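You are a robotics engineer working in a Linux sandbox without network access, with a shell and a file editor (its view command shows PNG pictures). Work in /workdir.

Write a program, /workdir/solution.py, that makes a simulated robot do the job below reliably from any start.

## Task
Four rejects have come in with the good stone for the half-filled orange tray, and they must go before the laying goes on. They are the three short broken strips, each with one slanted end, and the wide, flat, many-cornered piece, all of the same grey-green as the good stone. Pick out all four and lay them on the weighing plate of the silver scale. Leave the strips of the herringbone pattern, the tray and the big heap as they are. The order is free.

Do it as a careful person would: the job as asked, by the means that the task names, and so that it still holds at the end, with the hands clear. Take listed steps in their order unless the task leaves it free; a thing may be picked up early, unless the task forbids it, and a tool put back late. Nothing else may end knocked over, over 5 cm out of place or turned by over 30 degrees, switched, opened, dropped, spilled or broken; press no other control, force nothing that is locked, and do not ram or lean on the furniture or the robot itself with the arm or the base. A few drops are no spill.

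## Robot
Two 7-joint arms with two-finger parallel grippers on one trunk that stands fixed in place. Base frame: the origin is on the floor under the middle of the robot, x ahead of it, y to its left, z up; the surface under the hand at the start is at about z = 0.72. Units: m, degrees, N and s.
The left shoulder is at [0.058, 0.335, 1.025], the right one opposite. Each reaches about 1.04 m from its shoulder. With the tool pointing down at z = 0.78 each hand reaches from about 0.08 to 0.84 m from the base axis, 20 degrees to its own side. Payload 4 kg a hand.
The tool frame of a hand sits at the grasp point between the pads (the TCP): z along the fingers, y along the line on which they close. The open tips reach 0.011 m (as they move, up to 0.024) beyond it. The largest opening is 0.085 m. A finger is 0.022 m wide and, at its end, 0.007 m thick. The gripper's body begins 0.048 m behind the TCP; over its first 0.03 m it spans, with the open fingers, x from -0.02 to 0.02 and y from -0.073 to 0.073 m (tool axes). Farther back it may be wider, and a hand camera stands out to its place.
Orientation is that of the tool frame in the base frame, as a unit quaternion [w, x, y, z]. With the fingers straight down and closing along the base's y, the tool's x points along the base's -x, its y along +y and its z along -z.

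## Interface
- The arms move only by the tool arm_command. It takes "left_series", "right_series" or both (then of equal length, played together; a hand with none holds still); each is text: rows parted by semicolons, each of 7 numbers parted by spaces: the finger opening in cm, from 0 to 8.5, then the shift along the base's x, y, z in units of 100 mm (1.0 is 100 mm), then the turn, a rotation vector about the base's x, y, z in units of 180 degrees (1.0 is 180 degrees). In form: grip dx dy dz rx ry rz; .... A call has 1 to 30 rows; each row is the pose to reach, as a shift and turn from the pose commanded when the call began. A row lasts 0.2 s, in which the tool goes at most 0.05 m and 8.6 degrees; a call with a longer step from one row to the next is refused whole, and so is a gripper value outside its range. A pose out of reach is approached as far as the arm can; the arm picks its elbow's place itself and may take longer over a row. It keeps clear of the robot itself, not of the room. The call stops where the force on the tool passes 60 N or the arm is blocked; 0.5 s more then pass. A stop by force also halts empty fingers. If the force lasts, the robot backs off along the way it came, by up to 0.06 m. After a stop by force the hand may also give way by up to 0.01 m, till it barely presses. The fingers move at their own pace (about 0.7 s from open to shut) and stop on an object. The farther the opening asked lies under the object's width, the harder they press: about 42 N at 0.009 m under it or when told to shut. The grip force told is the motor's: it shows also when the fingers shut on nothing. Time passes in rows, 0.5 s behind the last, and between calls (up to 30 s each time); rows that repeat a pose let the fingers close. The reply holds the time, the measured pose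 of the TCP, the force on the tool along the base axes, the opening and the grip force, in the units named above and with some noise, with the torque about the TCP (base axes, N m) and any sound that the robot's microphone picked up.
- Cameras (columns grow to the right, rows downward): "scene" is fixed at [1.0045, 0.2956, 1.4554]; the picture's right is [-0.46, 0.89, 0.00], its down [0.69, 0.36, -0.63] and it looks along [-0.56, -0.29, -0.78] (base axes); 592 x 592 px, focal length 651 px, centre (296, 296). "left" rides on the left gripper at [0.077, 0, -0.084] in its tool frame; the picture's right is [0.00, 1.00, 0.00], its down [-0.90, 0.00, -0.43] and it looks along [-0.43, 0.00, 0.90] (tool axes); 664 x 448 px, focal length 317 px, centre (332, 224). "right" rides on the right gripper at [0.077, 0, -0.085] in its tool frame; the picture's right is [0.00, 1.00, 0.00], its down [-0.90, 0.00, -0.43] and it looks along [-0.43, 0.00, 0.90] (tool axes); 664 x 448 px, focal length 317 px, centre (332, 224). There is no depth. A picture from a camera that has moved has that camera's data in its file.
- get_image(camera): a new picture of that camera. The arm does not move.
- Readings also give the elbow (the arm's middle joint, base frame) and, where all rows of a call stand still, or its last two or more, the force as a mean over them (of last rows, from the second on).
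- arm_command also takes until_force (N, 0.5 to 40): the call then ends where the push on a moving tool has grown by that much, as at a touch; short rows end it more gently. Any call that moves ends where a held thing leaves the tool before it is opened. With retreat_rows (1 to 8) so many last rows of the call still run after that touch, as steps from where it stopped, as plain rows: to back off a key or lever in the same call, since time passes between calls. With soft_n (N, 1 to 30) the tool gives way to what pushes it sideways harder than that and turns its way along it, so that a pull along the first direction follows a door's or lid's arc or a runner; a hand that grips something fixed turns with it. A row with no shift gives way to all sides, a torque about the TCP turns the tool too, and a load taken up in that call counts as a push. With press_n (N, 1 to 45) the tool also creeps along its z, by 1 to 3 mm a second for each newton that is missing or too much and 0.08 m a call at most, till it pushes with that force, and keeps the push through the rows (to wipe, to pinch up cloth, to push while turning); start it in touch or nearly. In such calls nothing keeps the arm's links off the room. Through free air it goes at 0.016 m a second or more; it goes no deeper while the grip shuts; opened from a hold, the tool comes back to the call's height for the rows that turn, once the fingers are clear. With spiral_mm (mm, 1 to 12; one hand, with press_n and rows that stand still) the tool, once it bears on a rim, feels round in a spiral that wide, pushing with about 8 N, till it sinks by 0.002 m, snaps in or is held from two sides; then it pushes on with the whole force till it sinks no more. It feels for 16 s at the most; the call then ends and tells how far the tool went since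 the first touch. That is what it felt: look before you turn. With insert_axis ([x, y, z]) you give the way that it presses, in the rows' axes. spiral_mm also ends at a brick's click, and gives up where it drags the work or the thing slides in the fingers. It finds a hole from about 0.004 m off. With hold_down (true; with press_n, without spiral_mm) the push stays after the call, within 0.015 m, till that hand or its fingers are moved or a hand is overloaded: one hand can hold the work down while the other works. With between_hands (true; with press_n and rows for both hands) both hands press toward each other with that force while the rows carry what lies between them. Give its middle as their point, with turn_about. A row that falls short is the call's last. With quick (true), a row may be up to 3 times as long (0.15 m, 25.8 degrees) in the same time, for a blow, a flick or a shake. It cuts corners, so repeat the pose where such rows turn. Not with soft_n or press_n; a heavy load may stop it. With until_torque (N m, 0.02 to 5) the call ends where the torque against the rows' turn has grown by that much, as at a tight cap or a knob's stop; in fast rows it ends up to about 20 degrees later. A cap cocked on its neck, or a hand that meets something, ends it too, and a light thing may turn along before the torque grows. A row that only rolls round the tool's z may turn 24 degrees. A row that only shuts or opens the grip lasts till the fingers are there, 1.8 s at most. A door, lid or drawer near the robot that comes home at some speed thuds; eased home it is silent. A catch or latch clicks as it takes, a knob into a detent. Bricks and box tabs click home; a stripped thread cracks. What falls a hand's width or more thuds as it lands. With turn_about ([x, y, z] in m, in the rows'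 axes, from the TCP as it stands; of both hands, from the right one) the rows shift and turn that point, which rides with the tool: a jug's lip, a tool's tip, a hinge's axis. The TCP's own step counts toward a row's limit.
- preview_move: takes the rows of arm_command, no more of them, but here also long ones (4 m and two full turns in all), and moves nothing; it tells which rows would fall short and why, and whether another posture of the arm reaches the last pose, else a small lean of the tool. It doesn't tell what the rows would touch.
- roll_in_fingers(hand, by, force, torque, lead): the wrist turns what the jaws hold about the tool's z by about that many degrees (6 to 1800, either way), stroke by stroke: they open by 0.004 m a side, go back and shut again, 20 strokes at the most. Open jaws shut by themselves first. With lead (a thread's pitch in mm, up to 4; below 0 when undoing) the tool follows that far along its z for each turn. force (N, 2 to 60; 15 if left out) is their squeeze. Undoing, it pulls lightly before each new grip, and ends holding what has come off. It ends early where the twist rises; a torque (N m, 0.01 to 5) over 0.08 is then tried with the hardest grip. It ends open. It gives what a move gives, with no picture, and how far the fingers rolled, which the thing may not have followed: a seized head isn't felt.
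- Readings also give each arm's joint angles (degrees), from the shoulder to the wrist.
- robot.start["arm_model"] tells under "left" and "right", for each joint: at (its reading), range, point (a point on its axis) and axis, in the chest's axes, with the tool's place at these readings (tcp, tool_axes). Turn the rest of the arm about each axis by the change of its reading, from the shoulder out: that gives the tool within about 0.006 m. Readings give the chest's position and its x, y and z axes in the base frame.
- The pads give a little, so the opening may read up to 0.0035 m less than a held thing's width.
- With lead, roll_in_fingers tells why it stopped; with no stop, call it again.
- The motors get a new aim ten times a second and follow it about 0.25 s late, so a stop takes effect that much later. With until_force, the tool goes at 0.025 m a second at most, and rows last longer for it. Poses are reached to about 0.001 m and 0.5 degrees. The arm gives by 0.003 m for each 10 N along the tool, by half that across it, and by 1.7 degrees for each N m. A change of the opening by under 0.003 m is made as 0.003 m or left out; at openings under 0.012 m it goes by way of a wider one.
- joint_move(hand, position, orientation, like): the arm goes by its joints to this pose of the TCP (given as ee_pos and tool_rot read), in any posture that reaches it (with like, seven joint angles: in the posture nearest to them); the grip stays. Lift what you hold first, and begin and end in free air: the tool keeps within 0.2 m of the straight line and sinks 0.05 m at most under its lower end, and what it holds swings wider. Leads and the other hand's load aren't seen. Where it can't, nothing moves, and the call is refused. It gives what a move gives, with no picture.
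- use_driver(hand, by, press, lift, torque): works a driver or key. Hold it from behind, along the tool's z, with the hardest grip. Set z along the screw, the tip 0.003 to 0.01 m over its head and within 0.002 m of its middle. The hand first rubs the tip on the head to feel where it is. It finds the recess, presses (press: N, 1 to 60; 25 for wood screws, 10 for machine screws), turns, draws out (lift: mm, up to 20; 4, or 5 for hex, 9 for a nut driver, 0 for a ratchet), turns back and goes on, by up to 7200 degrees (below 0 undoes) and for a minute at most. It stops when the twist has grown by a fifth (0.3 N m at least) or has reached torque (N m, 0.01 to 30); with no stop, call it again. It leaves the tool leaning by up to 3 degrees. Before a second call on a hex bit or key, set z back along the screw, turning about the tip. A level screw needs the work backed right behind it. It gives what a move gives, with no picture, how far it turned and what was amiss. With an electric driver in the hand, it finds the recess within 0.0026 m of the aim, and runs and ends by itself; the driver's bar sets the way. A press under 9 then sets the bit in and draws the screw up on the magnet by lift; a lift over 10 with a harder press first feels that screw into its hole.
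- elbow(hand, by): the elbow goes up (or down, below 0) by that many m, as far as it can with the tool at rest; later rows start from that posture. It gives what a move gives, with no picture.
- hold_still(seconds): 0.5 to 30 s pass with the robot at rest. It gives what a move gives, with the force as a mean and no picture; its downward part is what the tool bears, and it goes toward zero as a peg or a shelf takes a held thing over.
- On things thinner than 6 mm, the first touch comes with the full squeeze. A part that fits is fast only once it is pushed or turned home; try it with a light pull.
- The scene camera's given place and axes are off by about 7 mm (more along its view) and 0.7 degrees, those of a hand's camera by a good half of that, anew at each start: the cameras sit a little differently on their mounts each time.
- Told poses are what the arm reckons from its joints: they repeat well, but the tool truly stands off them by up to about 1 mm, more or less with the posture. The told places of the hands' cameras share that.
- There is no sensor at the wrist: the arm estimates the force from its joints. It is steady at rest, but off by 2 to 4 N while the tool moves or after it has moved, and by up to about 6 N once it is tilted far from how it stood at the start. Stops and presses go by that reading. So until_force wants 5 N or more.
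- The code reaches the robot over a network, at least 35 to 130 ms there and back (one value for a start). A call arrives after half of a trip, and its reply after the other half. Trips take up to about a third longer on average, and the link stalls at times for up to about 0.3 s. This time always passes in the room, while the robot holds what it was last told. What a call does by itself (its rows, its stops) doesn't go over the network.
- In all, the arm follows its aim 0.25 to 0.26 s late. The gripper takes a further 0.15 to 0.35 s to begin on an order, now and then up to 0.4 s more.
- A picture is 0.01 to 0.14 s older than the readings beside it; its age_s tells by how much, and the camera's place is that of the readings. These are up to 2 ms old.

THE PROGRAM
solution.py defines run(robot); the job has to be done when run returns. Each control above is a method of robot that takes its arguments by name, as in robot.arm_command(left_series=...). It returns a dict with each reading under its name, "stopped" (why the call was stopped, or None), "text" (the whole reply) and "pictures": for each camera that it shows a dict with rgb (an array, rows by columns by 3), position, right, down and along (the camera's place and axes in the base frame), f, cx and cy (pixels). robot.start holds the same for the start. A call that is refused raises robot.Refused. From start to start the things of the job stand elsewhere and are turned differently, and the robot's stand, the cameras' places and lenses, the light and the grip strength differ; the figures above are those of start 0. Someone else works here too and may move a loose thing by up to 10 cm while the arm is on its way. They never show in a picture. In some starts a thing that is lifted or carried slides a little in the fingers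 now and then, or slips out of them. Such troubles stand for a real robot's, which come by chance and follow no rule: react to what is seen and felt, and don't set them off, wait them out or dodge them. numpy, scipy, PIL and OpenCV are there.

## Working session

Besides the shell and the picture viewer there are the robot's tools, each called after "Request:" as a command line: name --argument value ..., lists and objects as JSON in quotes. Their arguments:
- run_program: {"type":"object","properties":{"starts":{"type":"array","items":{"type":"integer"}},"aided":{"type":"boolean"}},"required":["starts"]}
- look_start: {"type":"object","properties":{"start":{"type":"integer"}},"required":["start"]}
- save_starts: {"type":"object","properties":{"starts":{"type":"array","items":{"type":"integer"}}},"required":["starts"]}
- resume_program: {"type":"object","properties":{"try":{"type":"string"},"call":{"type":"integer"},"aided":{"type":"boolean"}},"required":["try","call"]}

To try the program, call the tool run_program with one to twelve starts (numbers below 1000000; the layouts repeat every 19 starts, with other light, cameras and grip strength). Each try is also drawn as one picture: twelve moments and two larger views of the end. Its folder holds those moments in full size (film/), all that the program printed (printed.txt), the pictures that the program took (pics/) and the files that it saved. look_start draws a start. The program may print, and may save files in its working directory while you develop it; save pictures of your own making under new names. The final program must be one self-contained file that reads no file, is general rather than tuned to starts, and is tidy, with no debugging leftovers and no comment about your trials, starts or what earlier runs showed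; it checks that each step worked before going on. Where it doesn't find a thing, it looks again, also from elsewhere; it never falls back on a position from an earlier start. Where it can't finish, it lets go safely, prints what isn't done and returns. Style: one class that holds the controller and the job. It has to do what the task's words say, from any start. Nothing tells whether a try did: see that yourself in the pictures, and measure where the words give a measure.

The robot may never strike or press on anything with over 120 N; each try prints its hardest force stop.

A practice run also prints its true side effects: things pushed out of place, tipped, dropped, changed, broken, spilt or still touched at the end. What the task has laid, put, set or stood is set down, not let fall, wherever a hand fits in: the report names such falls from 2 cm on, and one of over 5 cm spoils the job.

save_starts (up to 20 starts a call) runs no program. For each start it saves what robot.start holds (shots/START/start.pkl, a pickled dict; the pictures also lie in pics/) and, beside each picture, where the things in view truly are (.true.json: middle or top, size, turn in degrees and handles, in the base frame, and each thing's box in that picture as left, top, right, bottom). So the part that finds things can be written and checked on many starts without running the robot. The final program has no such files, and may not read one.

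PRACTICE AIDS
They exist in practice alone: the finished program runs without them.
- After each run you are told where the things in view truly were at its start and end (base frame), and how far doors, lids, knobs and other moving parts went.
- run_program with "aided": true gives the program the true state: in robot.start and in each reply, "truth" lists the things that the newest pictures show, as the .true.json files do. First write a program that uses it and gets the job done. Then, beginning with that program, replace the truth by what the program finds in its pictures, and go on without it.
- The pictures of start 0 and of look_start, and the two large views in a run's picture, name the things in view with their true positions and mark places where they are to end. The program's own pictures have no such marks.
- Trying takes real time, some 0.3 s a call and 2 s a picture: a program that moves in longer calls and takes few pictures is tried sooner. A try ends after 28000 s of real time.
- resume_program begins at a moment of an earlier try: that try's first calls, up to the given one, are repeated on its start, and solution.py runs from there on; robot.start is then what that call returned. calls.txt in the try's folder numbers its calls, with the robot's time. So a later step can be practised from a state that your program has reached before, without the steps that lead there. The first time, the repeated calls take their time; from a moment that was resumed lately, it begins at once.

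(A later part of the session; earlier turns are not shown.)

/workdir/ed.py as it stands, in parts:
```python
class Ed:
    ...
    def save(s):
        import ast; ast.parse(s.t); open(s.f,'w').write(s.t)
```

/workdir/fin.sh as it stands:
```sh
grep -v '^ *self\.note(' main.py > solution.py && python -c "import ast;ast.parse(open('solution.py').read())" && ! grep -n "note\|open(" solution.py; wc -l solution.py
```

```bash
cd /workdir && sed -n 451,900p main.py
```

```text
        chart = self.chart(views, self.box_round(centre, 0.15), 0.001, PLATE)
        _, centre, angle = self.best_match(chart, SCALE, angle + np.arange(-2, 2.1, 0.5))
        marks = [chart["clutter"][np.linalg.norm(chart["grid"] - centre - self.turned(TARE_BUTTON, angle + half), axis=-1) < 0.012].mean()
                 for half in (0, 180)]
        self.note("scale", score, centre, angle, marks)
        if score < SCALE_MATCH or abs(marks[0] - marks[1]) < 0.08:
            return None
        return centre, angle + 180 * int(np.argmax(marks))

    def scale_in_place(self, view):
        """Whether the scale's edges, as far as this picture shows them, are where they were."""
        outline = self.from_scale(SCALE)
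        chart = self.chart([view], self.box_round(outline, 0.01), 0.001, PLATE)
        support = []
        for points in self.sides(outline, 0.003):
            doubled = 2 * np.arctan2(*(points[-1] - points[0])[::-1])
            along = cv2.dilate(np.float32((chart["edge"] * np.exp(-1j * doubled)).real), np.ones((9, 9)))
            cells = tuple(np.rint((points[5:-5] - chart["grid"][0, 0]) / chart["cell"]).astype(int).T)
            support += list(along[cells][chart["seen"][cells] > 0])
        self.note("in place", len(support), np.mean(np.greater(support, 0.7)))
        return np.greater(support, 0.7).sum() >= 0.55 * len(support)

    def find_stones(self, views, box, levels):
        """The rejects that lie in a box with their tops near one of the levels, the piece first."""
        charts = [self.chart(views, self.box_round(box, 0.035), 0.001, level) for level in levels]
        grid, raised = charts[0]["grid"], levels > PATTERN + 0.006
        ground = self.chart(views, self.box_round(box, 0.035), 0.001, PATTERN)
        pattern, depth_on_scale = self.laid_pattern(ground), self.depth_in(self.from_scale(SCALE), grid)
        free, stones = np.ones(pattern.shape, bool), []
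        for kind in WANTED:
            angles = np.arange(0, 360, 5)
            outlines = [self.turned(shape, angle) for shape in SHAPES[kind] for angle in angles]
            scores, choices = np.swapaxes([self.match(chart, outlines, self.stone_flaws(chart)) for chart in charts], 0, 1)
            scores[levels < PLATE + 0.005] -= depth_on_scale > 0.01
            scores[(depth_on_scale > 0) & (scores < SURE_MATCH)] = -1
            if kind == "strip" and not raised.all():
                # A strip on the pattern must lie flat and show sharper above it than the laid strips do in their plane.
                laid = cv2.dilate(scores[~raised].max(0), np.ones((7, 7)))
                stands_out = raised[:, None, None] & (scores > laid) & (choices < 2 * len(angles)) & (ground["seen"] > 1)
                scores[pattern & ~stands_out] = -1
                scores[(cv2.dilate(np.uint8(pattern), np.ones((21, 21))) > 0) & (scores < SURE_MATCH)] = -1
            for _ in range(WANTED[kind]):
                level, row, column = np.unravel_index(np.where(free, scores, -1).argmax(), scores.shape)
                self.note("cand", kind, scores[level, row, column], grid[row, column], levels[level], int(choices[level, row, column]) // 72)
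                if scores[level, row, column] < MATCH_NEEDED:
                    break
                number = int(choices[level, row, column])
                outline = outlines[number] + grid[row, column]
                stones.append(dict(kind=kind, outline=outline, top=levels[level], angle=angles[number % len(angles)],
                                   flat=number < 2 * len(angles)))
                free &= self.depth_in(outline, grid) < -0.006
        return [dict(stone, obstacles=self.obstacles(stone, stones, ground)) for stone in stones]

    def obstacles(self, stone, stones, ground):
        """Points round a stone at which something stands high enough to be in the fingers' way."""
        grid, tips = ground["grid"], stone["top"] - BITE
        distance = -self.depth_in(stone["outline"], grid)
        scale = self.depth_in(self.from_scale(SCALE), grid) > -0.008
        pattern = self.laid_pattern(ground) & (distance > 0.004)
        blocked = (scale & (tips < PLATE - 0.002)) | (pattern & (tips < PATTERN - 0.002))
        tray = ((ground["tint"] < ORANGE_TINT) | pattern) & ~scale
        if tray.any() and tips < PATTERN - 0.004:
            border = cv2.convexHull(np.float32(grid[tray]))
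            blocked |= tray & (cv2.pointPolygonTest(border, tuple(self.centroid(stone["outline"])), False) < 0)
        for other in stones:
            blocked |= (self.depth_in(other["outline"], grid) > -0.002) & (tips < other["top"])
        return grid[::2, ::2][(blocked & (distance > 0.003) & (distance < 0.02))[::2, ::2]]

    def look_closely(self, stone):
        """Where the working hand's camera now shows the stone's centre, and how far turned; it must be about where it was."""
        centre = self.centroid(stone["outline"])
        shape = stone["outline"] - centre
        chart = self.chart([self.photograph()], self.box_round(centre, np.abs(shape).max() + 0.011), 0.0005, stone["top"])
        score, centre, turn = self.best_match(chart, shape, np.arange(-9, 10), self.stone_flaws(chart))
        self.note("close", score, centre - self.centroid(stone["outline"]), turn)
        if score < MATCH_NEEDED / 2:
            raise RuntimeError("the stone is no longer where it was")
        return centre, turn

    # Looking round

    def overview(self, level):
        views = []
        for hand in ("right", "left"):
            self.use(hand)
            views += [self.look_down(x, 0.12 * SIDE[hand], level) for x in (0.64, 0.42)]
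        return views

    def find_tray_and_scale(self):
        for level in (1.15, 1.08, 1.22):
            views = self.overview(level)
            self.tray, self.scale = self.find_tray(views), self.find_scale(views, WORKSPACE)
            if self.tray is not None and self.scale is not None:
                return
        raise RuntimeError("the tray or the scale cannot be found")

    def survey(self, box):
        """Overlapping pictures of a box on the table, taken by the hand on the tray's side."""
        self.use("left" if self.tray[:, 1].mean() > -0.03 else "right")
        (near, right), (far, left) = box
        columns = np.linspace(right + 0.07, left - 0.07, int((left - right - 0.14) / 0.21) + 2)
        rows = np.linspace(near - 0.1, far - 0.12, int((far - near) / 0.115) + 2)
        return [self.look_down(x, y, TABLE + 0.24) for k, x in enumerate(rows) for y in columns[::(-1) ** k]]

    def inspect_scale(self, expected):
        """Find the scale again and note what lies on it, looking from elsewhere too if that is less than expected."""
        found = []
        for shift in ((-0.075, 0, 0.33), (-0.075, 0.12, 0.33), (-0.075, -0.12, 0.33), (-0.12, 0, 0.47), (0, 0, 0.47)):
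            views = [self.look_down(*np.append(self.scale[0], PLATE) + shift)]
            scale = self.find_scale(views, self.box_round(self.scale[0], 0.12))
            if scale is not None:
                self.scale = scale
                outline = self.from_scale(SCALE)
                stones = self.find_stones(views, self.box_round(outline, 0), np.array([PLATE + THICKNESS]))
                found.append([stone for stone in stones if self.depth_in(outline, self.centroid(stone["outline"])) > 0])
                if len(found[-1]) >= expected or len(found) == 3:
                    break
        if not found:
            raise RuntimeError("the scale is not in sight")
        self.on_scale = max(found, key=len)

    def delivered(self, stone):
        """Whether a stone lies flat and wholly on the weighing plate."""
        return stone["flat"] and self.depth_in(self.from_scale(PAN), stone["outline"]).min() > -0.002

    def missing(self):
        """How many of each kind are not delivered yet."""
        laid = [stone["kind"] for stone in self.on_scale if self.delivered(stone)]
        return {kind: count - laid.count(kind) for kind, count in WANTED.items() if count > laid.count(kind)}

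    def setbacks_with(self, stone):
        return sum(np.linalg.norm(place - self.centroid(stone["outline"])) < 0.01 for place in self.setbacks)

    def unfinished(self, stones):
        """Of the stones, the likeliest to be the missing ones, the nearest to the scale first."""
        stones = [stone for stone in sorted(stones, key=self.setbacks_with)
                  if not self.delivered(stone) and self.setbacks_with(stone) < ATTEMPTS_AT_ONE_PLACE]
        chosen = []
        for kind, count in self.missing().items():
            chosen += [stone for stone in stones if stone["kind"] == kind][:count]
        return sorted(chosen, key=lambda stone: np.linalg.norm(self.centroid(stone["outline"]) - self.scale[0]))

    def hiding_places(self):
        """Pictures, boxes and levels to search: the way on which a stone was lost, all round, the scale's walls."""
        trail, self.trail = self.trail, []
        boxes = [self.box_round(trail, 0.11)] if trail else []
        boxes.append(self.box_round(np.vstack([self.tray, self.from_scale(SCALE)]), 0.1))
        for box in np.clip(boxes, *WORKSPACE):
            yield self.survey(box), box, TOP_LEVELS
        for (place,) in self.sides(self.from_scale(SCALE + 0.05 * SQUARE), 1):
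            yield [self.look_down(*place, TABLE + 0.26)], self.box_round(self.from_scale(SCALE), 0.03), TOP_LEVELS[:2]

    def search(self):
        """Look for the missing rejects until some turn up."""
        for views, box, levels in self.hiding_places():
            stones = self.unfinished(self.find_stones(views, box, levels))
            if stones:
                return stones
        return []

    # Planning

    def pinches(self, stone):
        """Ways to pinch a stone as (cost, closing direction, point, width), the best first.

        A good one has flat, parallel faces under the pads, lies near the middle and leaves room for the fingers.
        """
        centre = self.centroid(stone["outline"])
        ring = np.vstack([stone["outline"], *self.sides(stone["outline"], 0.0005)]) - centre
        stations = np.arange(-30, 31) * 0.001
        found = []
        for direction in range(180):
            across, along = self.turned(ring, -direction).T
            obstacle_across, obstacle_along = self.turned(stone["obstacles"] - centre, -direction).T
            level = np.abs(along - stations[:, None]) < 0.0005
            high, low = np.where(level, across, -1).max(1), np.where(level, across, 1).min(1)
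            options = []
            for k in range(11, len(stations) - 11):
                upper, lower = high[k - 11:k + 12].max(), low[k - 11:k + 12].min()
                width, middle = upper - lower, (upper + lower) / 2
                if not 0.005 < width < (WIDEST_PINCH if stone["flat"] else 0.02):
                    continue
                slack = np.minimum(width - high[k - 5:k + 6] + low[k - 5:k + 6], 0.008).mean()
                in_the_way = np.sum((np.abs(obstacle_along - stations[k]) < PAD_HALF + 0.001)
                                    & (np.abs(obstacle_across - middle) < (width + self.clearance(width)) / 2 + FINGER + 0.001))
                point = centre + self.turned([middle, stations[k]], direction)
                failures = sum(np.linalg.norm(point - place) < 0.4 * width and abs((direction - tried + 90) % 180 - 90) < 15
                               for place, tried in self.failed_grasps)
                cost = slack / 0.0006 + (stations[k] / 0.01) ** 2 + 3 * np.sqrt(in_the_way) + 2 * failures
                options.append((cost, direction, point, width))
            found += sorted(options, key=lambda option: option[0])[:1]
        return sorted(found, key=lambda option: option[0])

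    def plan_grasp(self, pinches, top):
        """The best of the pinches that a hand reaches with its fingers as upright as can be."""
        leans = np.mgrid[-30:37, -14:15].reshape(2, -1).T
        best = dict(cost=np.inf)
        for cost, direction, point, width in pinches:
            if cost > best["cost"]:
                break
            cost = cost + (leans[:, 0] / 25) ** 2 + (np.radians(leans[:, 1]) * max(width, 0.014) / 0.0012) ** 2
            target = np.append(point, top)
            for hand, side in SIDE.items():
                for yaw in (side * (side * (direction - 90) % 180 + half) for half in (0, 180)):
                    attitudes = np.column_stack([np.full(len(leans), float(yaw)), leans])
                    reached = (self.within_reach(hand, target - self.bite_point(attitudes, width), attitudes)
                               & self.within_reach(hand, target + FEELER_LIFT * UP - self.tip_corner(attitudes, 0, 0.004), attitudes))
                    costs = np.where(reached, cost + 0.2 * (hand != self.hand) + abs(side * yaw - 135) / 1000, np.inf)
                    if costs.min() < best["cost"]:
                        best = dict(cost=costs.min(), hand=hand, attitude=attitudes[costs.argmin()],
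                                    direction=direction, point=point, width=width)
        if best["cost"] == np.inf:
            raise RuntimeError("the stone lies out of reach")
        return best

    def plan_place(self, stone, grasp, held_at):
        """The tool's pose at carrying height over a free part of the pan, as near to a regular slot as can be."""
        centre = self.centroid(stone["outline"])
        jaws = SQUARE * [grasp["width"] / 2 + 0.005 + FINGER, PAD_HALF + 0.002]
        parts = (stone["outline"] - centre, self.turned(jaws, grasp["direction"]) + grasp["point"] - centre)
        body = np.vstack([points for part in parts for points in self.sides(part, 0.003)] + [[[0, 0]]])
        spots = self.from_scale(self.face(PAN, 0.002))
        slots = self.from_scale(SLOTS[stone["kind"]])
        off_slot = (np.linalg.norm(spots[:, None] - slots, axis=-1) / 0.01 + 0.3 * np.arange(len(slots))).min(1)
        crosswise = (self.scale[1] - stone["angle"]) % 180 - 90 if stone["kind"] == "strip" else 0
        best = (np.inf, None, None)
        for step in range(-180, 181, 15):
            turn = crosswise + step
            attitude = grasp["attitude"] + [turn, 0, 0]
            places = np.column_stack([spots + self.turned(held_at[:2] - centre, turn), np.full(len(spots), held_at[2])])
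            fits = self.within_reach(self.hand, places, attitude)
            fits &= self.depth_in(self.from_scale(PAN), spots[:, None] + self.turned(parts[0], turn)).min(1) > 0.004
            for other in self.on_scale:
                if self.depth_in(other["outline"], centre) < 0:
                    fits &= self.depth_in(other["outline"], spots[:, None] + self.turned(body, turn)).max(1) < -0.003
            skew = abs(np.sin(np.radians(step))) if stone["kind"] == "strip" else 0
            costs = np.where(fits, off_slot + 8 * skew + abs(turn) / 90, np.inf)
            if costs.min() < best[0]:
                best = (costs.min(), places[costs.argmin()], attitude)
        if best[1] is None:
            raise RuntimeError("there is no room on the plate")
        return best[1:]

    # Handling

    def approach(self, stone):
        """Come to just over a stone and see it from there; returns it and the grasp for it, both corrected."""
        grasp = self.plan_grasp(self.pinches(stone), stone["top"])
        self.use(grasp["hand"])
        attitude, old_centre = grasp["attitude"], self.centroid(stone["outline"])
        place = np.append(grasp["point"], stone["top"]) - self.bite_point(attitude, grasp["width"])
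        self.move(place - self.rotation(attitude).apply([0, 0, 0.055]), attitude, WIDE_OPEN)
        centre, turn = self.look_closely(stone)
        outline, point = (centre + self.turned(points - old_centre, turn) for points in (stone["outline"], grasp["point"]))
        return (dict(stone, outline=outline, angle=stone["angle"] + turn),
                dict(grasp, point=point, direction=grasp["direction"] + turn, attitude=attitude + [turn, 0, 0]))

    def feel_top(self, stone, grasp):
        """The height of the stone's top as the arm reckons it, felt with the shut fingertips."""
        attitude = grasp["attitude"]
        place = np.append(grasp["point"], stone["top"]) - self.tip_corner(attitude, 0, 0.004)
        self.move(place + 0.03 * UP, attitude, 0)
        self.move(place + FEELER_LIFT * UP, attitude, step=0.01, tolerance=0.0015)
        touched = self.feel_down(place - 0.009 * UP, attitude)
        top = (self.position + self.tip_corner(self.attitude, 0, FINGER))[2]
        self.rise(FEELER_LIFT)
        self.note("top", top, stone["top"])
        if not touched or top < stone["top"] - 0.0055:
            raise RuntimeError("there is no stone under the fingers")
        return top

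    def pick(self, stone, grasp):
        """Pinch the stone's upper part, clear of the ribs and joints under it; returns the pose to lift it to."""
        attitude, width = grasp["attitude"], grasp["width"]
        top = self.feel_top(stone, grasp)
        place = np.append(grasp["point"], 0) - self.bite_point(attitude, width)
        place[2] = top - BITE - self.tip_corner(attitude, width, FINGER / 2)[2]
        self.move(place + 0.018 * UP, attitude, width + self.clearance(width))
        self.move(place + 0.01 * UP, attitude, step=0.004, tolerance=0.0007)
        if self.feel_down(place, attitude) or self.position[2] > place[2] + 0.002:
            raise RuntimeError("a finger met something beside the stone")
        self.note("down", self.position - place)
        self.opening[self.hand] = width - SQUEEZE if width > 0.03 else 0
        stop = self.play(self.position, attitude, 0.01)
        self.note("shut", self.position - place, self.gap)
        if stop or not self.holding or abs(self.gap - width) > 0.008:
            raise RuntimeError("the fingers did not close on the stone")
        return place + max(CARRY_LEVEL - top + THICKNESS, 0.015) * UP

    def carry(self, position, attitude, step):
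        self.move(position, attitude, step=step)
        if not self.holding:
            raise RuntimeError("the stone slipped out of the fingers")

    def let_go(self):
        self.opening[self.hand] = min(self.gap + 0.01, WIDE_OPEN)
        self.rise(0.0015)

    def set_down(self, depth):
        """Lower the stone until it rests on something, and let go; tells whether it was held all the way."""
        if not self.play(self.position - depth * UP, self.attitude, 0.001, until_force=TOUCH_FORCE):
            raise RuntimeError("nothing bears the stone")
        held = self.holding
        self.let_go()
        return held

    def tip_over(self):
        """Push a strip that stands on edge between the open fingers over, along the arc that its side takes."""
        way = self.turned([0, 1], self.attitude[0])
        way *= np.sign(way @ (self.from_scale(PAN).mean(0) - self.position[:2]))
        for ahead, up in ((0.004, -0.004), (0.006, 0.0035), (0.005, 0.001)):
            self.play(self.position + np.append(ahead * way, up), self.attitude, 0.004)

    def shift_scale(self, stone, distance):
        """Ease the scale away from a stone that lies against it, with the open fingers astride the stone."""
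        inward, gap = self.wall_beside(stone)
        centre = self.centroid(stone["outline"])
        point = centre + inward * (((stone["outline"] - centre) @ inward).max() + gap - PAD_HALF - 0.008)
        grasp = self.plan_grasp([(0, np.degrees(np.arctan2(*inward[::-1])) + 90, point, WIDE_OPEN)], PLATE)
        self.use(grasp["hand"])
        attitude, ahead = grasp["attitude"], np.append(inward, 0)
        place = np.append(point, PLATE - 0.005) - self.bite_point(attitude, WIDE_OPEN)
        self.move(place + 0.05 * UP, attitude, WIDE_OPEN)
        self.move(place + 0.015 * UP, attitude, step=0.01)
        if self.feel_down(place, attitude):
            raise RuntimeError("a finger met something beside the scale")
        self.scale_shift += distance
        self.play(place + (0.008 + distance) * ahead, attitude, 0.002, until_force=3 * TOUCH_FORCE)
        self.play(self.position - 0.006 * ahead, attitude, 0.004)

    def pull_clear(self, stone, away):
        """Slide a stone away from what stands beside it, in a pinch that would not do for lifting it."""
        self.pick(*self.approach(stone))
        self.play(self.position + np.append(0.018 * away, 0), self.attitude, 0.003, until_force=2 * TOUCH_FORCE)
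        self.let_go()

    def make_room(self, stone):
        """Part a stone from what keeps the fingers from fitting round it; tells whether there was cause to."""
        gap = self.wall_beside(stone)[1] if stone["top"] < PLATE else np.inf
        if not len(stone["obstacles"]) or (gap > 0.003 and self.pinches(stone)[0][0] < POOR_PINCH):
            return False
        distance = min(FINGER_ROOM - gap, SCALE_SHIFT_LIMIT - self.scale_shift)
        away = self.centroid(stone["outline"]) - stone["obstacles"].mean(0)
        if distance > 0.008:
            print(f"Easing the scale away from the {stone['kind']}.")
            self.shift_scale(stone, distance)
        elif stone["flat"] and np.linalg.norm(away) > 0.008 and self.setbacks_with(stone) % 3 < 2:
            print(f"Sliding the {stone['kind']} into the open.")
            self.pull_clear(stone, away / np.linalg.norm(away))
        else:
            return False
        return True

    def transfer(self, stone):
        stone, grasp = self.approach(stone)
        self.note("grasp", stone["kind"], grasp)
        self.failed_grasps.append((grasp["point"], grasp["direction"]))
        held_at = self.pick(stone, grasp)
        on_edge = self.gap < THICKNESS + 0.002
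        self.carry(held_at, grasp["attitude"], 0.008)
        self.failed_grasps.pop()
        self.carry(*self.plan_place(stone, grasp, held_at), 0.025)
        if not self.scale_in_place(self.photograph()):
            self.carry(held_at, grasp["attitude"], 0.025)
            raise RuntimeError("the scale has been moved")
        if not self.set_down(CARRY_LEVEL - PLATE + 0.01):
            raise RuntimeError("the stone slipped out of the fingers")
        if on_edge:
            self.tip_over()

    def attempt(self, stone):
        """One go at a stone, which ends with the hand empty and clear; tells whether it was set down on the plate."""
        centre, done = self.centroid(stone["outline"]), False
        try:
            if not self.make_room(stone):
                self.transfer(stone)
                done = True
        except (RuntimeError, self.robot.Refused) as trouble:
            print(f"The {stone['kind']} needs another go: {trouble}")
            if self.holding:
                self.set_down(self.position[2] - TABLE)
        if not done:
            self.setbacks.append(centre)
            self.trail += [centre, self.position[:2]]
        self.rise(0.04)
        return done

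    # The job

    def clear_rejects(self):
        for hand in SIDE:
            self.hand = hand
            self.rest()
        self.find_tray_and_scale()
        views = self.survey(self.tray)
        self.level_camera(views)
        self.inspect_scale(0)
        waiting = self.unfinished(self.find_stones(views, self.tray, TOP_LEVELS))
        for _ in range(ATTEMPTS):
            if not waiting and self.missing():
                waiting = self.search()
            if not waiting:
                return
            done = self.attempt(waiting.pop(0))
            self.inspect_scale(min(len(self.on_scale) + done, sum(WANTED.values())))

    def run(self):
        try:
            self.clear_rejects()
        except (RuntimeError, self.robot.Refused) as trouble:
            print(f"Stopping: {trouble}")
        self.rest()
        missing = ", ".join(f"{count} {kind}" for kind, count in self.missing().items())
        print(f"Not done; not on the plate: {missing}" if missing else "All four rejects lie on the weighing plate.")


def run(robot):
    RejectPicker(robot).run()
```

```bash
cd /workdir && bash fin.sh && cp solution.py final_v1.py && python -m pyflakes solution.py 2>/dev/null; grep -n "drop_tail\|pickle\|dev_" solution.py; tail -5 solution.py; md5sum solution.py
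```

```text
552:        """Find the scale again and note what lies on it, looking from elsewhere too if that is less than expected."""
860 solution.py
        print(f"Not done; not on the plate: {missing}" if missing else "All four rejects lie on the weighing plate.")


def run(robot):
    RejectPicker(robot).run()
d47a67994d68db87304c7bd54b5c1fda  solution.py
```

Request:
run_program --starts '[200,201,202,203,204,205,206,207,208,209,210,211]'

```text
start 200: the program ran to its end; ended at 249 s after 116 calls; force stops 0; side effects: none; picture: runs/033_start200/film.png
truly, at the start (base frame, m): broken stone strip middle [0.728, 0.108, 0.729], turned -90.0 degrees; bench scale pan top [0.548, -0.1, 0.738], turned -90.0 degrees; broken stone strip middle [0.732, 0.017, 0.728], turned -90.0 degrees; broken stone strip middle [0.738, -0.073, 0.729], turned -90.0 degrees; broken stone piece middle [0.818, 0.041, 0.736], turned -90.0 degrees; bench scale middle [0.53, -0.1, 0.729], turned -90.0 degrees; bench scale tare button middle [0.444, -0.155, 0.739], slid to -0.0 (shut 0.0, open 0.002); laid stone strip middle [0.785, -0.118, 0.728], turned 48.0 degrees; laid stone strip middle [0.809, -0.117, 0.728], turned 48.0 degrees; laid stone strip middle [0.794, -0.065, 0.728], turned -42.0 degrees; laid stone strip middle [0.832, -0.116, 0.728], turned 48.0 degrees; laid stone strip middle [0.818, -0.064, 0.728], turned -42.0 degrees; laid stone strip middle [0.78, -0.013, 0.728], turned 48.0 degrees; laid stone strip middle [0.856, -0.114, 0.728], turned 48.0 degrees; laid stone strip middle [0.783, 0.145, 0.728], turned -42.0 degrees; laid stone strip middle [0.842, -0.062, 0.728], turned -42.0 degrees
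truly, at the end (base frame, m): broken stone strip middle [0.584, -0.138, 0.742], turned -90.0 degrees; bench scale pan top [0.548, -0.1, 0.738], turned -90.0 degrees; broken stone strip middle [0.546, -0.139, 0.742], turned -90.0 degrees; broken stone strip middle [0.519, -0.138, 0.742], turned -89.0 degrees; broken stone piece middle [0.547, -0.068, 0.742], turned -90.0 degrees; bench scale tare button middle [0.444, -0.155, 0.739], slid to -0.0 (shut 0.0, open 0.002); bench scale middle [0.53, -0.1, 0.729], turned -90.0 degrees
truly, parts that move: bench scale tare button slides from 0 (shut) to 2 (open) mm: -0 at the start, -0 to -0 on the way, -0 at the end
All four rejects lie on the weighing plate.

start 201: the program ran to its end; ended at 252 s after 117 calls; force stops 0; side effects: none; picture: runs/033_start201/film.png
truly, at the start (base frame, m): broken stone strip middle [0.728, 0.108, 0.729], turned -90.0 degrees; bench scale pan top [0.548, -0.1, 0.738], turned -90.0 degrees; broken stone strip middle [0.732, 0.018, 0.728], turned -90.0 degrees; broken stone strip middle [0.738, -0.073, 0.729], turned -90.0 degrees; broken stone piece middle [0.818, 0.042, 0.736], turned -90.0 degrees; bench scale tare button middle [0.444, -0.155, 0.739], slid to -0.0 (shut 0.0, open 0.002); bench scale middle [0.53, -0.1, 0.729], turned -90.0 degrees; laid stone strip middle [0.783, 0.145, 0.728], turned -42.0 degrees; laid stone strip middle [0.774, 0.092, 0.728], turned 48.0 degrees; laid stone strip middle [0.807, 0.147, 0.728], turned -42.0 degrees; laid stone strip middle [0.798, 0.093, 0.728], turned 48.0 degrees; laid stone strip middle [0.789, 0.04, 0.728], turned -42.0 degrees; laid stone strip middle [0.831, 0.148, 0.728], turned -42.0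 degrees; laid stone strip middle [0.822, 0.095, 0.728], turned 48.0 degrees; laid stone strip middle [0.813, 0.042, 0.728], turned -42.0 degrees; laid stone strip middle [0.78, -0.013, 0.728], turned 48.0 degrees
truly, at the end (base frame, m): broken stone strip middle [0.583, -0.137, 0.742], turned -90.0 degrees; bench scale pan top [0.548, -0.1, 0.738], turned -90.0 degrees; broken stone strip middle [0.547, -0.138, 0.742], turned -91.0 degrees; broken stone strip middle [0.518, -0.138, 0.742], turned -89.0 degrees; broken stone piece middle [0.548, -0.066, 0.742], turned -90.0 degrees; bench scale tare button middle [0.444, -0.155, 0.739], slid to -0.0 (shut 0.0, open 0.002); bench scale middle [0.53, -0.1, 0.729], turned -90.0 degrees
truly, parts that move: bench scale tare button slides from 0 (shut) to 2 (open) mm: -0 at the start, -0 to -0 on the way, -0 at the end
All four rejects lie on the weighing plate.

start 202: the program ran to its end; ended at 241 s after 114 calls; force stops 0; side effects: none; picture: runs/033_start202/film.png
truly, at the start (base frame, m): broken stone strip middle [0.728, 0.108, 0.729], turned -90.0 degrees; bench scale pan top [0.548, -0.1, 0.738], turned -90.0 degrees; broken stone strip middle [0.732, 0.017, 0.728], turned -90.0 degrees; broken stone strip middle [0.738, -0.073, 0.729], turned -90.0 degrees; broken stone piece middle [0.818, 0.041, 0.736], turned -90.0 degrees; bench scale tare button middle [0.444, -0.155, 0.739], slid to -0.0 (shut 0.0, open 0.002); bench scale middle [0.53, -0.1, 0.729], turned -90.0 degrees; laid stone strip middle [0.785, -0.118, 0.728], turned 48.0 degrees; laid stone strip middle [0.809, -0.117, 0.728], turned 48.0 degrees; laid stone strip middle [0.794, -0.065, 0.728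], turned -42.0 degrees; laid stone strip middle [0.832, -0.116, 0.728], turned 48.0 degrees; laid stone strip middle [0.818, -0.064, 0.728], turned -42.0 degrees; laid stone strip middle [0.856, -0.114, 0.728], turned 48.0 degrees; laid stone strip middle [0.783, 0.145, 0.728], turned -42.0 degrees; laid stone strip middle [0.78, -0.013, 0.728], turned 48.0 degrees; laid stone strip middle [0.774, 0.092, 0.728], turned 48.0 degrees
truly, at the end (base frame, m): broken stone strip middle [0.582, -0.138, 0.742], turned -90.0 degrees; bench scale pan top [0.548, -0.1, 0.738], turned -90.0 degrees; broken stone strip middle [0.547, -0.137, 0.742], turned -91.0 degrees; broken stone strip middle [0.519, -0.139, 0.742], turned -90.0 degrees; broken stone piece middle [0.548, -0.067, 0.742], turned -89.0 degrees; bench scale tare button middle [0.444, -0.155, 0.739], slid to -0.0 (shut 0.0, open 0.002); bench scale middle [0.53, -0.1, 0.729], turned -90.0 degrees
truly, parts that move: bench scale tare button slides from 0 (shut) to 2 (open) mm: -0 at the start, -0 to -0 on the way, -0 at the end
All four rejects lie on the weighing plate.

start 203: the program ran to its end; ended at 250 s after 115 calls; force stops 0; side effects: none; picture: runs/033_start203/film.png
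truly, at the start (base frame, m): broken stone strip middle [0.728, 0.108, 0.729], turned -90.0 degrees; bench scale pan top [0.548, -0.1, 0.738], turned -90.0 degrees; broken stone strip middle [0.732, 0.018, 0.728], turned -90.0 degrees; broken stone strip middle [0.738, -0.073, 0.729], turned -90.0 degrees; broken stone piece middle [0.818, 0.042, 0.736], turned -90.0 degrees; bench scale tare button middle [0.444, -0.155, 0.739], slid to -0.0 (shut 0.0, open 0.002); bench scale middle [0.53, -0.1, 0.729], turned -90.0 degrees; laid stone strip middle [0.783, 0.145, 0.728], turned -42.0 degrees; laid stone strip middle [0.807, 0.147, 0.728], turned -42.0 degrees; laid stone strip middle [0.774, 0.092, 0.728], turned 48.0 degrees; laid stone strip middle [0.831, 0.148, 0.728], turned -42.0 degrees; laid stone strip middle [0.798, 0.093, 0.728], turned 48.0 degrees; laid stone strip middle [0.822, 0.095, 0.728], turned 48.0 degrees; laid stone strip middle [0.855, 0.149, 0.728], turned -42.0 degrees; laid stone strip middle [0.789, 0.04, 0.728], turned -42.0 degrees; chipped stone strip middle [0.878, 0.15, 0.728], turned -42.0 degrees
truly, at the end (base frame, m): broken stone strip middle [0.58, -0.139, 0.742], turned -91.0 degrees; bench scale pan top [0.548, -0.1, 0.738], turned -90.0 degrees; broken stone strip middle [0.548, -0.139, 0.742], turned -90.0 degrees; broken stone strip middle [0.517, -0.137, 0.742], turned -91.0 degrees; broken stone piece middle [0.547, -0.066, 0.742], turned -90.0 degrees; bench scale tare button middle [0.444, -0.155, 0.739], slid to -0.0 (shut 0.0, open 0.002); bench scale middle [0.53, -0.1, 0.729], turned -90.0 degrees
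truly, parts that move: bench scale tare button slides from 0 (shut) to 2 (open) mm: -0 at the start, -0 to -0 on the way, -0 at the end
All four rejects lie on the weighing plate.

start 204: the program ran to its end; ended at 239 s after 112 calls; force stops 0; side effects: none; picture: runs/033_start204/film.png
truly, at the start (base frame, m): broken stone strip middle [0.728, 0.108, 0.729], turned -90.0 degrees; bench scale pan top [0.548, -0.1, 0.738], turned -90.0 degrees; broken stone strip middle [0.732, 0.017, 0.728], turned -90.0 degrees; broken stone strip middle [0.738, -0.073, 0.729], turned -90.0 degrees; broken stone piece middle [0.818, 0.041, 0.736], turned -90.0 degrees; bench scale tare button middle [0.444, -0.155, 0.739], slid to -0.0 (shut 0.0, open 0.002); bench scale middle [0.53, -0.1, 0.729], turned -90.0 degrees; laid stone strip middle [0.783, 0.145, 0.728], turned -42.0 degrees; laid stone strip middle [0.785, -0.118, 0.728], turned 48.0 degrees; laid stone strip middle [0.807, 0.147, 0.728], turned -42.0 degrees; laid stone strip middle [0.774, 0.092, 0.728], turned 48.0 degrees; laid stone strip middle [0.794, -0.065, 0.728], turned -42.0 degrees; laid stone strip middle [0.809, -0.117, 0.728], turned 48.0 degrees; laid stone strip middle [0.78, -0.013, 0.728], turned 48.0 degrees; laid stone strip middle [0.831, 0.148, 0.728], turned -42.0 degrees; laid stone strip middle [0.798, 0.093, 0.728], turned 48.0 degrees
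truly, at the end (base frame, m): broken stone strip middle [0.582, -0.138, 0.742], turned -90.0 degrees; bench scale pan top [0.548, -0.1, 0.738], turned -90.0 degrees; broken stone strip middle [0.545, -0.14, 0.742], turned -90.0 degrees; broken stone strip middle [0.515, -0.138, 0.742], turned -91.0 degrees; broken stone piece middle [0.547, -0.067, 0.742], turned -90.0 degrees; bench scale tare button middle [0.444, -0.155, 0.739], slid to -0.0 (shut 0.0, open 0.002); bench scale middle [0.53, -0.1, 0.729], turned -90.0 degrees
truly, parts that move: bench scale tare button slides from 0 (shut) to 2 (open) mm: -0 at the start, -0 to -0 on the way, -0 at the end
All four rejects lie on the weighing plate.

start 205: the program ran to its end; ended at 247 s after 114 calls; force stops 0; side effects: none; picture: runs/033_start205/film.png
truly, at the start (base frame, m): broken stone strip middle [0.728, 0.108, 0.729], turned -90.0 degrees; bench scale pan top [0.548, -0.1, 0.738], turned -90.0 degrees; broken stone strip middle [0.732, 0.017, 0.728], turned -90.0 degrees; broken stone strip middle [0.738, -0.073, 0.729], turned -90.0 degrees; broken stone piece middle [0.818, 0.041, 0.736], turned -90.0 degrees; bench scale tare button middle [0.444, -0.155, 0.739], slid to -0.0 (shut 0.0, open 0.002); bench scale middle [0.53, -0.1, 0.729], turned -90.0 degrees; laid stone strip middle [0.783, 0.145, 0.728], turned -42.0 degrees; laid stone strip middle [0.774, 0.092, 0.728], turned 48.0 degrees; laid stone strip middle [0.798, 0.093, 0.728], turned 48.0 degrees; laid stone strip middle [0.807, 0.147, 0.728], turned -42.0 degrees; laid stone strip middle [0.789, 0.04, 0.728], turned -42.0 degrees; laid stone strip middle [0.785, -0.118, 0.728], turned 48.0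 degrees; laid stone strip middle [0.822, 0.095, 0.728], turned 48.0 degrees; laid stone strip middle [0.831, 0.148, 0.728], turned -42.0 degrees; laid stone strip middle [0.78, -0.013, 0.728], turned 48.0 degrees
truly, at the end (base frame, m): broken stone strip middle [0.582, -0.138, 0.742], turned -90.0 degrees; bench scale pan top [0.548, -0.1, 0.738], turned -90.0 degrees; broken stone strip middle [0.546, -0.138, 0.742], turned -88.0 degrees; broken stone strip middle [0.515, -0.136, 0.742], turned -90.0 degrees; broken stone piece middle [0.547, -0.066, 0.742], turned -90.0 degrees; bench scale tare button middle [0.444, -0.155, 0.739], slid to -0.0 (shut 0.0, open 0.002); bench scale middle [0.53, -0.1, 0.729], turned -90.0 degrees
truly, parts that move: bench scale tare button slides from 0 (shut) to 2 (open) mm: -0 at the start, -0 to -0 on the way, -0 at the end
All four rejects lie on the weighing plate.

start 206: the program ran to its end; ended at 238 s after 115 calls; force stops 0; side effects: none; picture: runs/033_start206/film.png
truly, at the start (base frame, m): broken stone strip middle [0.728, 0.108, 0.729], turned -90.0 degrees; bench scale pan top [0.548, -0.1, 0.738], turned -90.0 degrees; broken stone strip middle [0.732, 0.018, 0.728], turned -90.0 degrees; broken stone strip middle [0.738, -0.073, 0.729], turned -90.0 degrees; broken stone piece middle [0.818, 0.042, 0.736], turned -90.0 degrees; bench scale tare button middle [0.444, -0.155, 0.739], slid to -0.0 (shut 0.0, open 0.002); bench scale middle [0.53, -0.1, 0.729], turned -90.0 degrees; laid stone strip middle [0.783, 0.145, 0.728], turned -42.0 degrees; laid stone strip middle [0.774, 0.092, 0.728], turned 48.0 degrees; laid stone strip middle [0.807, 0.147, 0.728],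 turned -42.0 degrees; laid stone strip middle [0.798, 0.093, 0.728], turned 48.0 degrees; laid stone strip middle [0.831, 0.148, 0.728], turned -42.0 degrees; laid stone strip middle [0.789, 0.04, 0.728], turned -42.0 degrees; laid stone strip middle [0.785, -0.118, 0.728], turned 48.0 degrees; laid stone strip middle [0.822, 0.095, 0.728], turned 48.0 degrees; laid stone strip middle [0.813, 0.042, 0.728], turned -42.0 degrees
truly, at the end (base frame, m): broken stone strip middle [0.581, -0.139, 0.742], turned -90.0 degrees; bench scale pan top [0.548, -0.1, 0.738], turned -90.0 degrees; broken stone strip middle [0.545, -0.137, 0.742], turned -91.0 degrees; broken stone strip middle [0.517, -0.137, 0.742], turned -90.0 degrees; broken stone piece middle [0.546, -0.067, 0.742], turned -90.0 degrees; bench scale tare button middle [0.444, -0.155, 0.739], slid to -0.0 (shut 0.0, open 0.002); bench scale middle [0.53, -0.1, 0.729], turned -90.0 degrees
truly, parts that move: bench scale tare button slides from 0 (shut) to 2 (open) mm: -0 at the start, -0 to -0 on the way, -0 at the end
All four rejects lie on the weighing plate.

start 207: the program ran to its end; ended at 238 s after 113 calls; force stops 0; side effects: none; picture: runs/033_start207/film.png
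truly, at the start (base frame, m): broken stone strip middle [0.728, 0.108, 0.729], turned -90.0 degrees; bench scale pan top [0.548, -0.1, 0.738], turned -90.0 degrees; broken stone strip middle [0.732, 0.017, 0.728], turned -90.0 degrees; broken stone strip middle [0.738, -0.073, 0.729], turned -90.0 degrees; broken stone piece middle [0.818, 0.041, 0.736], turned -90.0 degrees; bench scale middle [0.53, -0.1, 0.729], turned -90.0 degrees; bench scale tare button middle [0.444, -0.155, 0.739], slid to -0.0 (shut 0.0, open 0.002); laid stone strip middle [0.785, -0.118, 0.728], turned 48.0 degrees; laid stone strip middle [0.809, -0.117, 0.728], turned 48.0 degrees; laid stone strip middle [0.794, -0.065, 0.728], turned -42.0 degrees; laid stone strip middle [0.832, -0.116, 0.728], turned 48.0 degrees; laid stone strip middle [0.818, -0.064, 0.728], turned -42.0 degrees; laid stone strip middle [0.78, -0.013, 0.728], turned 48.0 degrees; laid stone strip middle [0.856, -0.114, 0.728], turned 48.0 degrees; laid stone strip middle [0.842, -0.062, 0.728], turned -42.0 degrees; laid stone strip middle [0.803, -0.012, 0.728], turned 48.0 degrees
truly, at the end (base frame, m): broken stone strip middle [0.582, -0.137, 0.742], turned -90.0 degrees; bench scale pan top [0.548, -0.1, 0.738], turned -90.0 degrees; broken stone strip middle [0.548, -0.139, 0.742], turned -91.0 degrees; broken stone strip middle [0.517, -0.139, 0.742], turned -89.0 degrees; broken stone piece middle [0.546, -0.066, 0.742], turned -90.0 degrees; bench scale tare button middle [0.444, -0.155, 0.739], slid to -0.0 (shut 0.0, open 0.002); bench scale middle [0.53, -0.1, 0.729], turned -90.0 degrees
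truly, parts that move: bench scale tare button slides from 0 (shut) to 2 (open) mm: -0 at the start, -0 to -0 on the way, -0 at the end
All four rejects lie on the weighing plate.

start 208: the program ran to its end; ended at 248 s after 117 calls; force stops 0; side effects: none; picture: runs/033_start208/film.png
truly, at the start (base frame, m): broken stone strip middle [0.728, 0.108, 0.729], turned -90.0 degrees; bench scale pan top [0.548, -0.1, 0.738], turned -90.0 degrees; broken stone strip middle [0.732, 0.017, 0.728], turned -90.0 degrees; broken stone strip middle [0.738, -0.073, 0.729], turned -90.0 degrees; broken stone piece middle [0.818, 0.041, 0.736], turned -90.0 degrees; bench scale tare button middle [0.444, -0.155, 0.739], slid to -0.0 (shut 0.0, open 0.002); bench scale middle [0.53, -0.1, 0.729], turned -90.0 degrees; laid stone strip middle [0.783, 0.145, 0.728], turned -42.0 degrees; laid stone strip middle [0.774, 0.092, 0.728], turned 48.0 degrees; laid stone strip middle [0.807, 0.147, 0.728], turned -42.0 degrees; laid stone strip middle [0.798, 0.093, 0.728], turned 48.0 degrees; laid stone strip middle [0.785, -0.118, 0.728], turned 48.0 degrees; laid stone strip middle [0.789, 0.04, 0.728], turned -42.0 degrees; laid stone strip middle [0.831, 0.148, 0.728], turned -42.0 degrees; laid stone strip middle [0.822, 0.095, 0.728], turned 48.0 degrees; laid stone strip middle [0.794, -0.065, 0.728], turned -42.0 degrees
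truly, at the end (base frame, m): broken stone strip middle [0.579, -0.141, 0.742], turned -90.0 degrees; bench scale pan top [0.548, -0.1, 0.738], turned -90.0 degrees; broken stone strip middle [0.548, -0.138, 0.742], turned -92.0 degrees; broken stone strip middle [0.515, -0.14, 0.742], turned -89.0 degrees; broken stone piece middle [0.545, -0.067, 0.742], turned -90.0 degrees; bench scale tare button middle [0.444, -0.155, 0.739], slid to -0.0 (shut 0.0, open 0.002); bench scale middle [0.53, -0.1, 0.729], turned -90.0 degrees
truly, parts that move: bench scale tare button slides from 0 (shut) to 2 (open) mm: -0 at the start, -0 to -0 on the way, -0 at the end
All four rejects lie on the weighing plate.

start 209: the program ran to its end; ended at 250 s after 117 calls; force stops 0; side effects: none; picture: runs/033_start209/film.png
truly, at the start (base frame, m): broken stone strip middle [0.728, 0.158, 0.729], turned -90.0 degrees; bench scale pan top [0.548, -0.05, 0.738], turned -90.0 degrees; broken stone strip middle [0.732, 0.067, 0.728], turned -90.0 degrees; broken stone strip middle [0.738, -0.023, 0.729], turned -90.0 degrees; broken stone piece middle [0.818, 0.091, 0.736], turned -90.0 degrees; bench scale tare button middle [0.444, -0.105, 0.739], slid to -0.0 (shut 0.0, open 0.002); bench scale middle [0.53, -0.05, 0.729], turned -90.0 degrees; laid stone strip middle [0.785, -0.068, 0.728], turned 48.0 degrees; laid stone strip middle [0.809, -0.067, 0.728], turned 48.0 degrees; laid stone strip middle [0.794, -0.015, 0.728], turned -42.0 degrees; laid stone strip middle [0.833, -0.066, 0.728], turned 48.0 degrees; laid stone strip middle [0.78, 0.037, 0.728], turned 48.0 degrees; laid stone strip middle [0.818, -0.014, 0.728], turned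 -42.0 degrees; laid stone strip middle [0.783, 0.195, 0.728], turned -42.0 degrees; laid stone strip middle [0.804, 0.038, 0.728], turned 48.0 degrees; laid stone strip middle [0.856, -0.064, 0.728], turned 48.0 degrees
truly, at the end (base frame, m): broken stone strip middle [0.579, -0.09, 0.742], turned -91.0 degrees; bench scale pan top [0.548, -0.05, 0.738], turned -90.0 degrees; broken stone strip middle [0.546, -0.085, 0.742], turned -92.0 degrees; broken stone strip middle [0.516, -0.088, 0.742], turned -91.0 degrees; broken stone piece middle [0.546, -0.018, 0.742], turned -90.0 degrees; bench scale tare button middle [0.444, -0.105, 0.739], slid to -0.0 (shut 0.0, open 0.002); bench scale middle [0.53, -0.05, 0.729], turned -90.0 degrees; laid stone strip middle [0.783, 0.195, 0.728], turned -42.0 degrees
truly, parts that move: bench scale tare button slides from 0 (shut) to 2 (open) mm: -0 at the start, -0 to -0 on the way, -0 at the end
All four rejects lie on the weighing plate.

start 210: the program ran to its end; ended at 243 s after 108 calls; force stops 0; side effects: none; picture: runs/033_start210/film.png
truly, at the start (base frame, m): broken stone strip middle [0.778, 0.158, 0.729], turned -90.0 degrees; bench scale pan top [0.598, -0.05, 0.738], turned -90.0 degrees; broken stone strip middle [0.782, 0.068, 0.728], turned -90.0 degrees; broken stone strip middle [0.788, -0.023, 0.729], turned -90.0 degrees; broken stone piece middle [0.868, 0.092, 0.736], turned -90.0 degrees; bench scale tare button middle [0.494, -0.105, 0.739], slid to -0.0 (shut 0.0, open 0.002); bench scale middle [0.58, -0.05, 0.729], turned -90.0 degrees; laid stone strip middle [0.833, 0.195, 0.728], turned -42.0 degrees; laid stone strip middle [0.857, 0.197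, 0.728], turned -42.0 degrees; laid stone strip middle [0.824, 0.142, 0.728], turned 48.0 degrees; laid stone strip middle [0.881, 0.198, 0.728], turned -42.0 degrees; laid stone strip middle [0.848, 0.143, 0.728], turned 48.0 degrees; laid stone strip middle [0.905, 0.199, 0.728], turned -42.0 degrees; laid stone strip middle [0.872, 0.145, 0.728], turned 48.0 degrees; laid stone strip middle [0.839, 0.09, 0.728], turned -42.0 degrees; chipped stone strip middle [0.928, 0.2, 0.728], turned -42.0 degrees
truly, at the end (base frame, m): broken stone strip middle [0.631, -0.088, 0.742], turned -91.0 degrees; bench scale pan top [0.598, -0.05, 0.738], turned -90.0 degrees; broken stone strip middle [0.597, -0.088, 0.742], turned -91.0 degrees; broken stone strip middle [0.565, -0.089, 0.742], turned -91.0 degrees; broken stone piece middle [0.597, -0.018, 0.742], turned -89.0 degrees; bench scale tare button middle [0.494, -0.105, 0.739], slid to -0.0 (shut 0.0, open 0.002); bench scale middle [0.58, -0.05, 0.729], turned -90.0 degrees
truly, parts that move: bench scale tare button slides from 0 (shut) to 2 (open) mm: -0 at the start, -0 to -0 on the way, -0 at the end
All four rejects lie on the weighing plate.

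start 211: the program ran to its end; ended at 253 s after 118 calls; force stops 0; side effects: none; picture: runs/033_start211/film.png
truly, at the start (base frame, m): broken stone strip middle [0.728, 0.108, 0.729], turned -90.0 degrees; bench scale pan top [0.548, -0.1, 0.738], turned -90.0 degrees; broken stone strip middle [0.732, 0.018, 0.728], turned -90.0 degrees; broken stone strip middle [0.738, -0.073, 0.729], turned -90.0 degrees; broken stone piece middle [0.818, 0.042, 0.736], turned -90.0 degrees; bench scale tare button middle [0.444, -0.155, 0.739], slid to -0.0 (shut 0.0, open 0.002); bench scale middle [0.53, -0.1, 0.729], turned -90.0 degrees; laid stone strip middle [0.783, 0.145, 0.728], turned -42.0 degrees; laid stone strip middle [0.807, 0.147, 0.728], turned -42.0 degrees; laid stone strip middle [0.774, 0.092, 0.728], turned 48.0 degrees; laid stone strip middle [0.831, 0.148, 0.728], turned -42.0 degrees; laid stone strip middle [0.798, 0.093, 0.728], turned 48.0 degrees; laid stone strip middle [0.855, 0.149, 0.728], turned -42.0 degrees; laid stone strip middle [0.785, -0.118, 0.728], turned 48.0 degrees; laid stone strip middle [0.822, 0.095, 0.728], turned 48.0 degrees; laid stone strip middle [0.789, 0.04, 0.728], turned -42.0 degrees
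truly, at the end (base frame, m): broken stone strip middle [0.582, -0.138, 0.742], turned -90.0 degrees; bench scale pan top [0.548, -0.1, 0.738], turned -90.0 degrees; broken stone strip middle [0.548, -0.138, 0.742], turned -89.0 degrees; broken stone strip middle [0.517, -0.137, 0.742], turned -90.0 degrees; broken stone piece middle [0.548, -0.067, 0.742], turned -90.0 degrees; bench scale tare button middle [0.444, -0.155, 0.739], slid to -0.0 (shut 0.0, open 0.002); bench scale middle [0.53, -0.1, 0.729], turned -90.0 degrees
truly, parts that move: bench scale tare button slides from 0 (shut) to 2 (open) mm: -0 at the start, -0 to -0 on the way, -0 at the end
All four rejects lie on the weighing plate.
```

View /workdir/runs/033_start210/film.png

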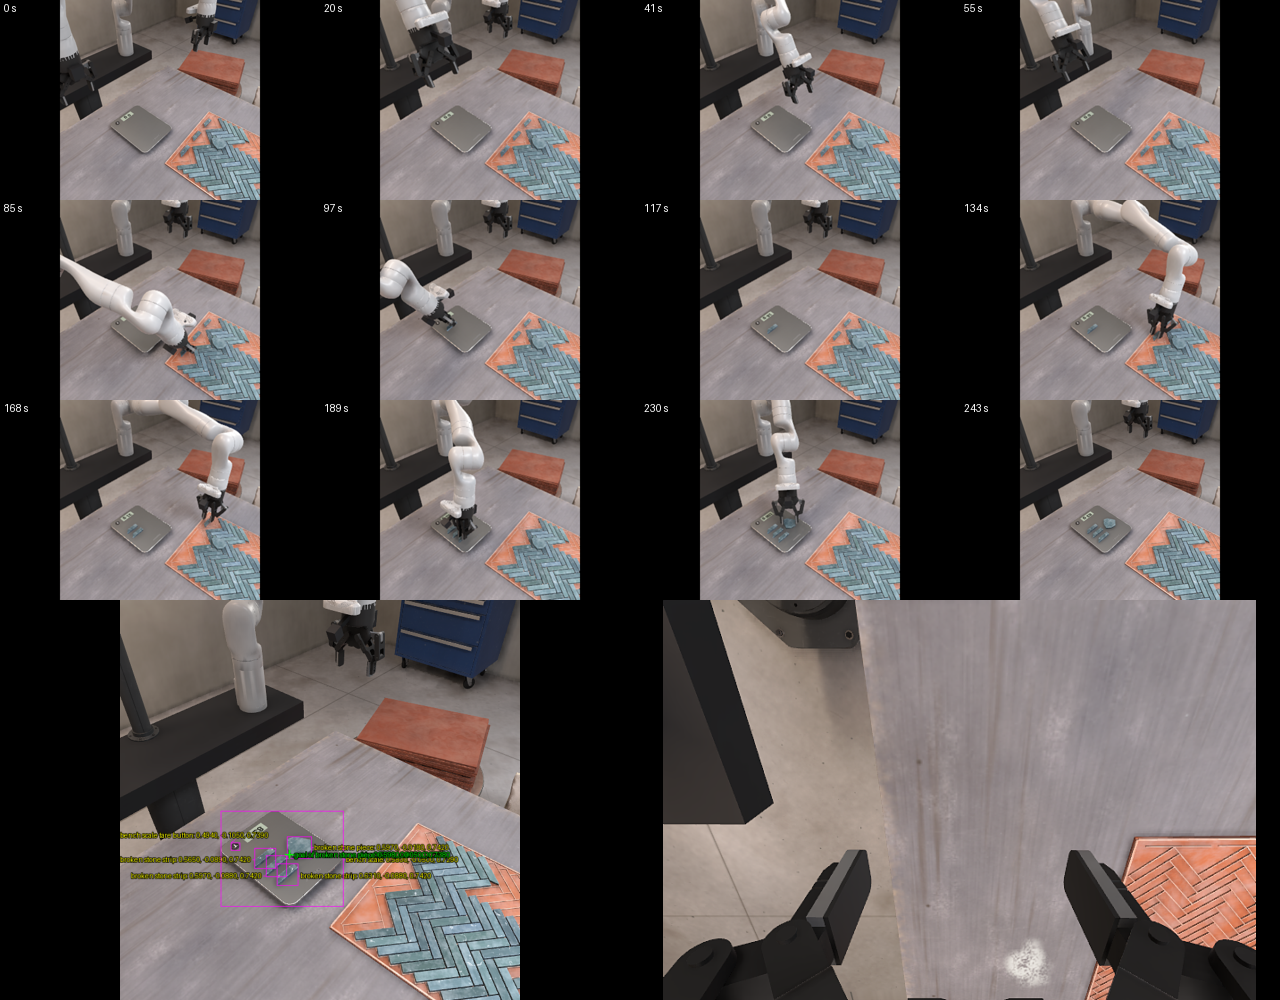

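```bash
cd /workdir && ls runs/033_start200 runs/033_start200/film | head -40; for d in runs/033_*; do echo $d $(cat $d/printed.txt | tr '\n' '|'); done
```

```text
runs/033_start200:
calls.txt
film
film.png
pics
printed.txt
solution.py

runs/033_start200/film:
00_0s.png
01_23s.png
02_34s.png
03_56s.png
04_81s.png
05_100s.png
06_112s.png
07_138s.png
08_164s.png
09_199s.png
10_223s.png
11_249s.png
runs/033_start200 All four rejects lie on the weighing plate.|
runs/033_start201 All four rejects lie on the weighing plate.|
runs/033_start202 All four rejects lie on the weighing plate.|
runs/033_start203 All four rejects lie on the weighing plate.|
runs/033_start204 All four rejects lie on the weighing plate.|
runs/033_start205 All four rejects lie on the weighing plate.|
runs/033_start206 All four rejects lie on the weighing plate.|
runs/033_start207 All four rejects lie on the weighing plate.|
runs/033_start208 All four rejects lie on the weighing plate.|
runs/033_start209 All four rejects lie on the weighing plate.|
runs/033_start210 All four rejects lie on the weighing plate.|
runs/033_start211 All four rejects lie on the weighing plate.|
```

```bash
cd /workdir && cat > ends.py <<'E'
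import sys,glob
from PIL import Image, ImageDraw
ds=sorted(glob.glob(f'runs/{sys.argv[1]}_*'))
W=Image.new('RGB',(4*400,3*330))
for k,d in enumerate(ds):
    f=sorted(glob.glob(d+'/film/*'))[-1]
    im=Image.open(f).convert('RGB'); s=im.size[0]/592
    im=im.crop([int(v*s) for v in (110,195,592,592)]).resize((400,330))
    ImageDraw.Draw(im).text((4,4),d.split('_')[-1],fill='yellow')
    W.paste(im,(k%4*400,k//4*330))
W.save('view/a.png')
E
python ends.py 033
```

```text
(no output)
```

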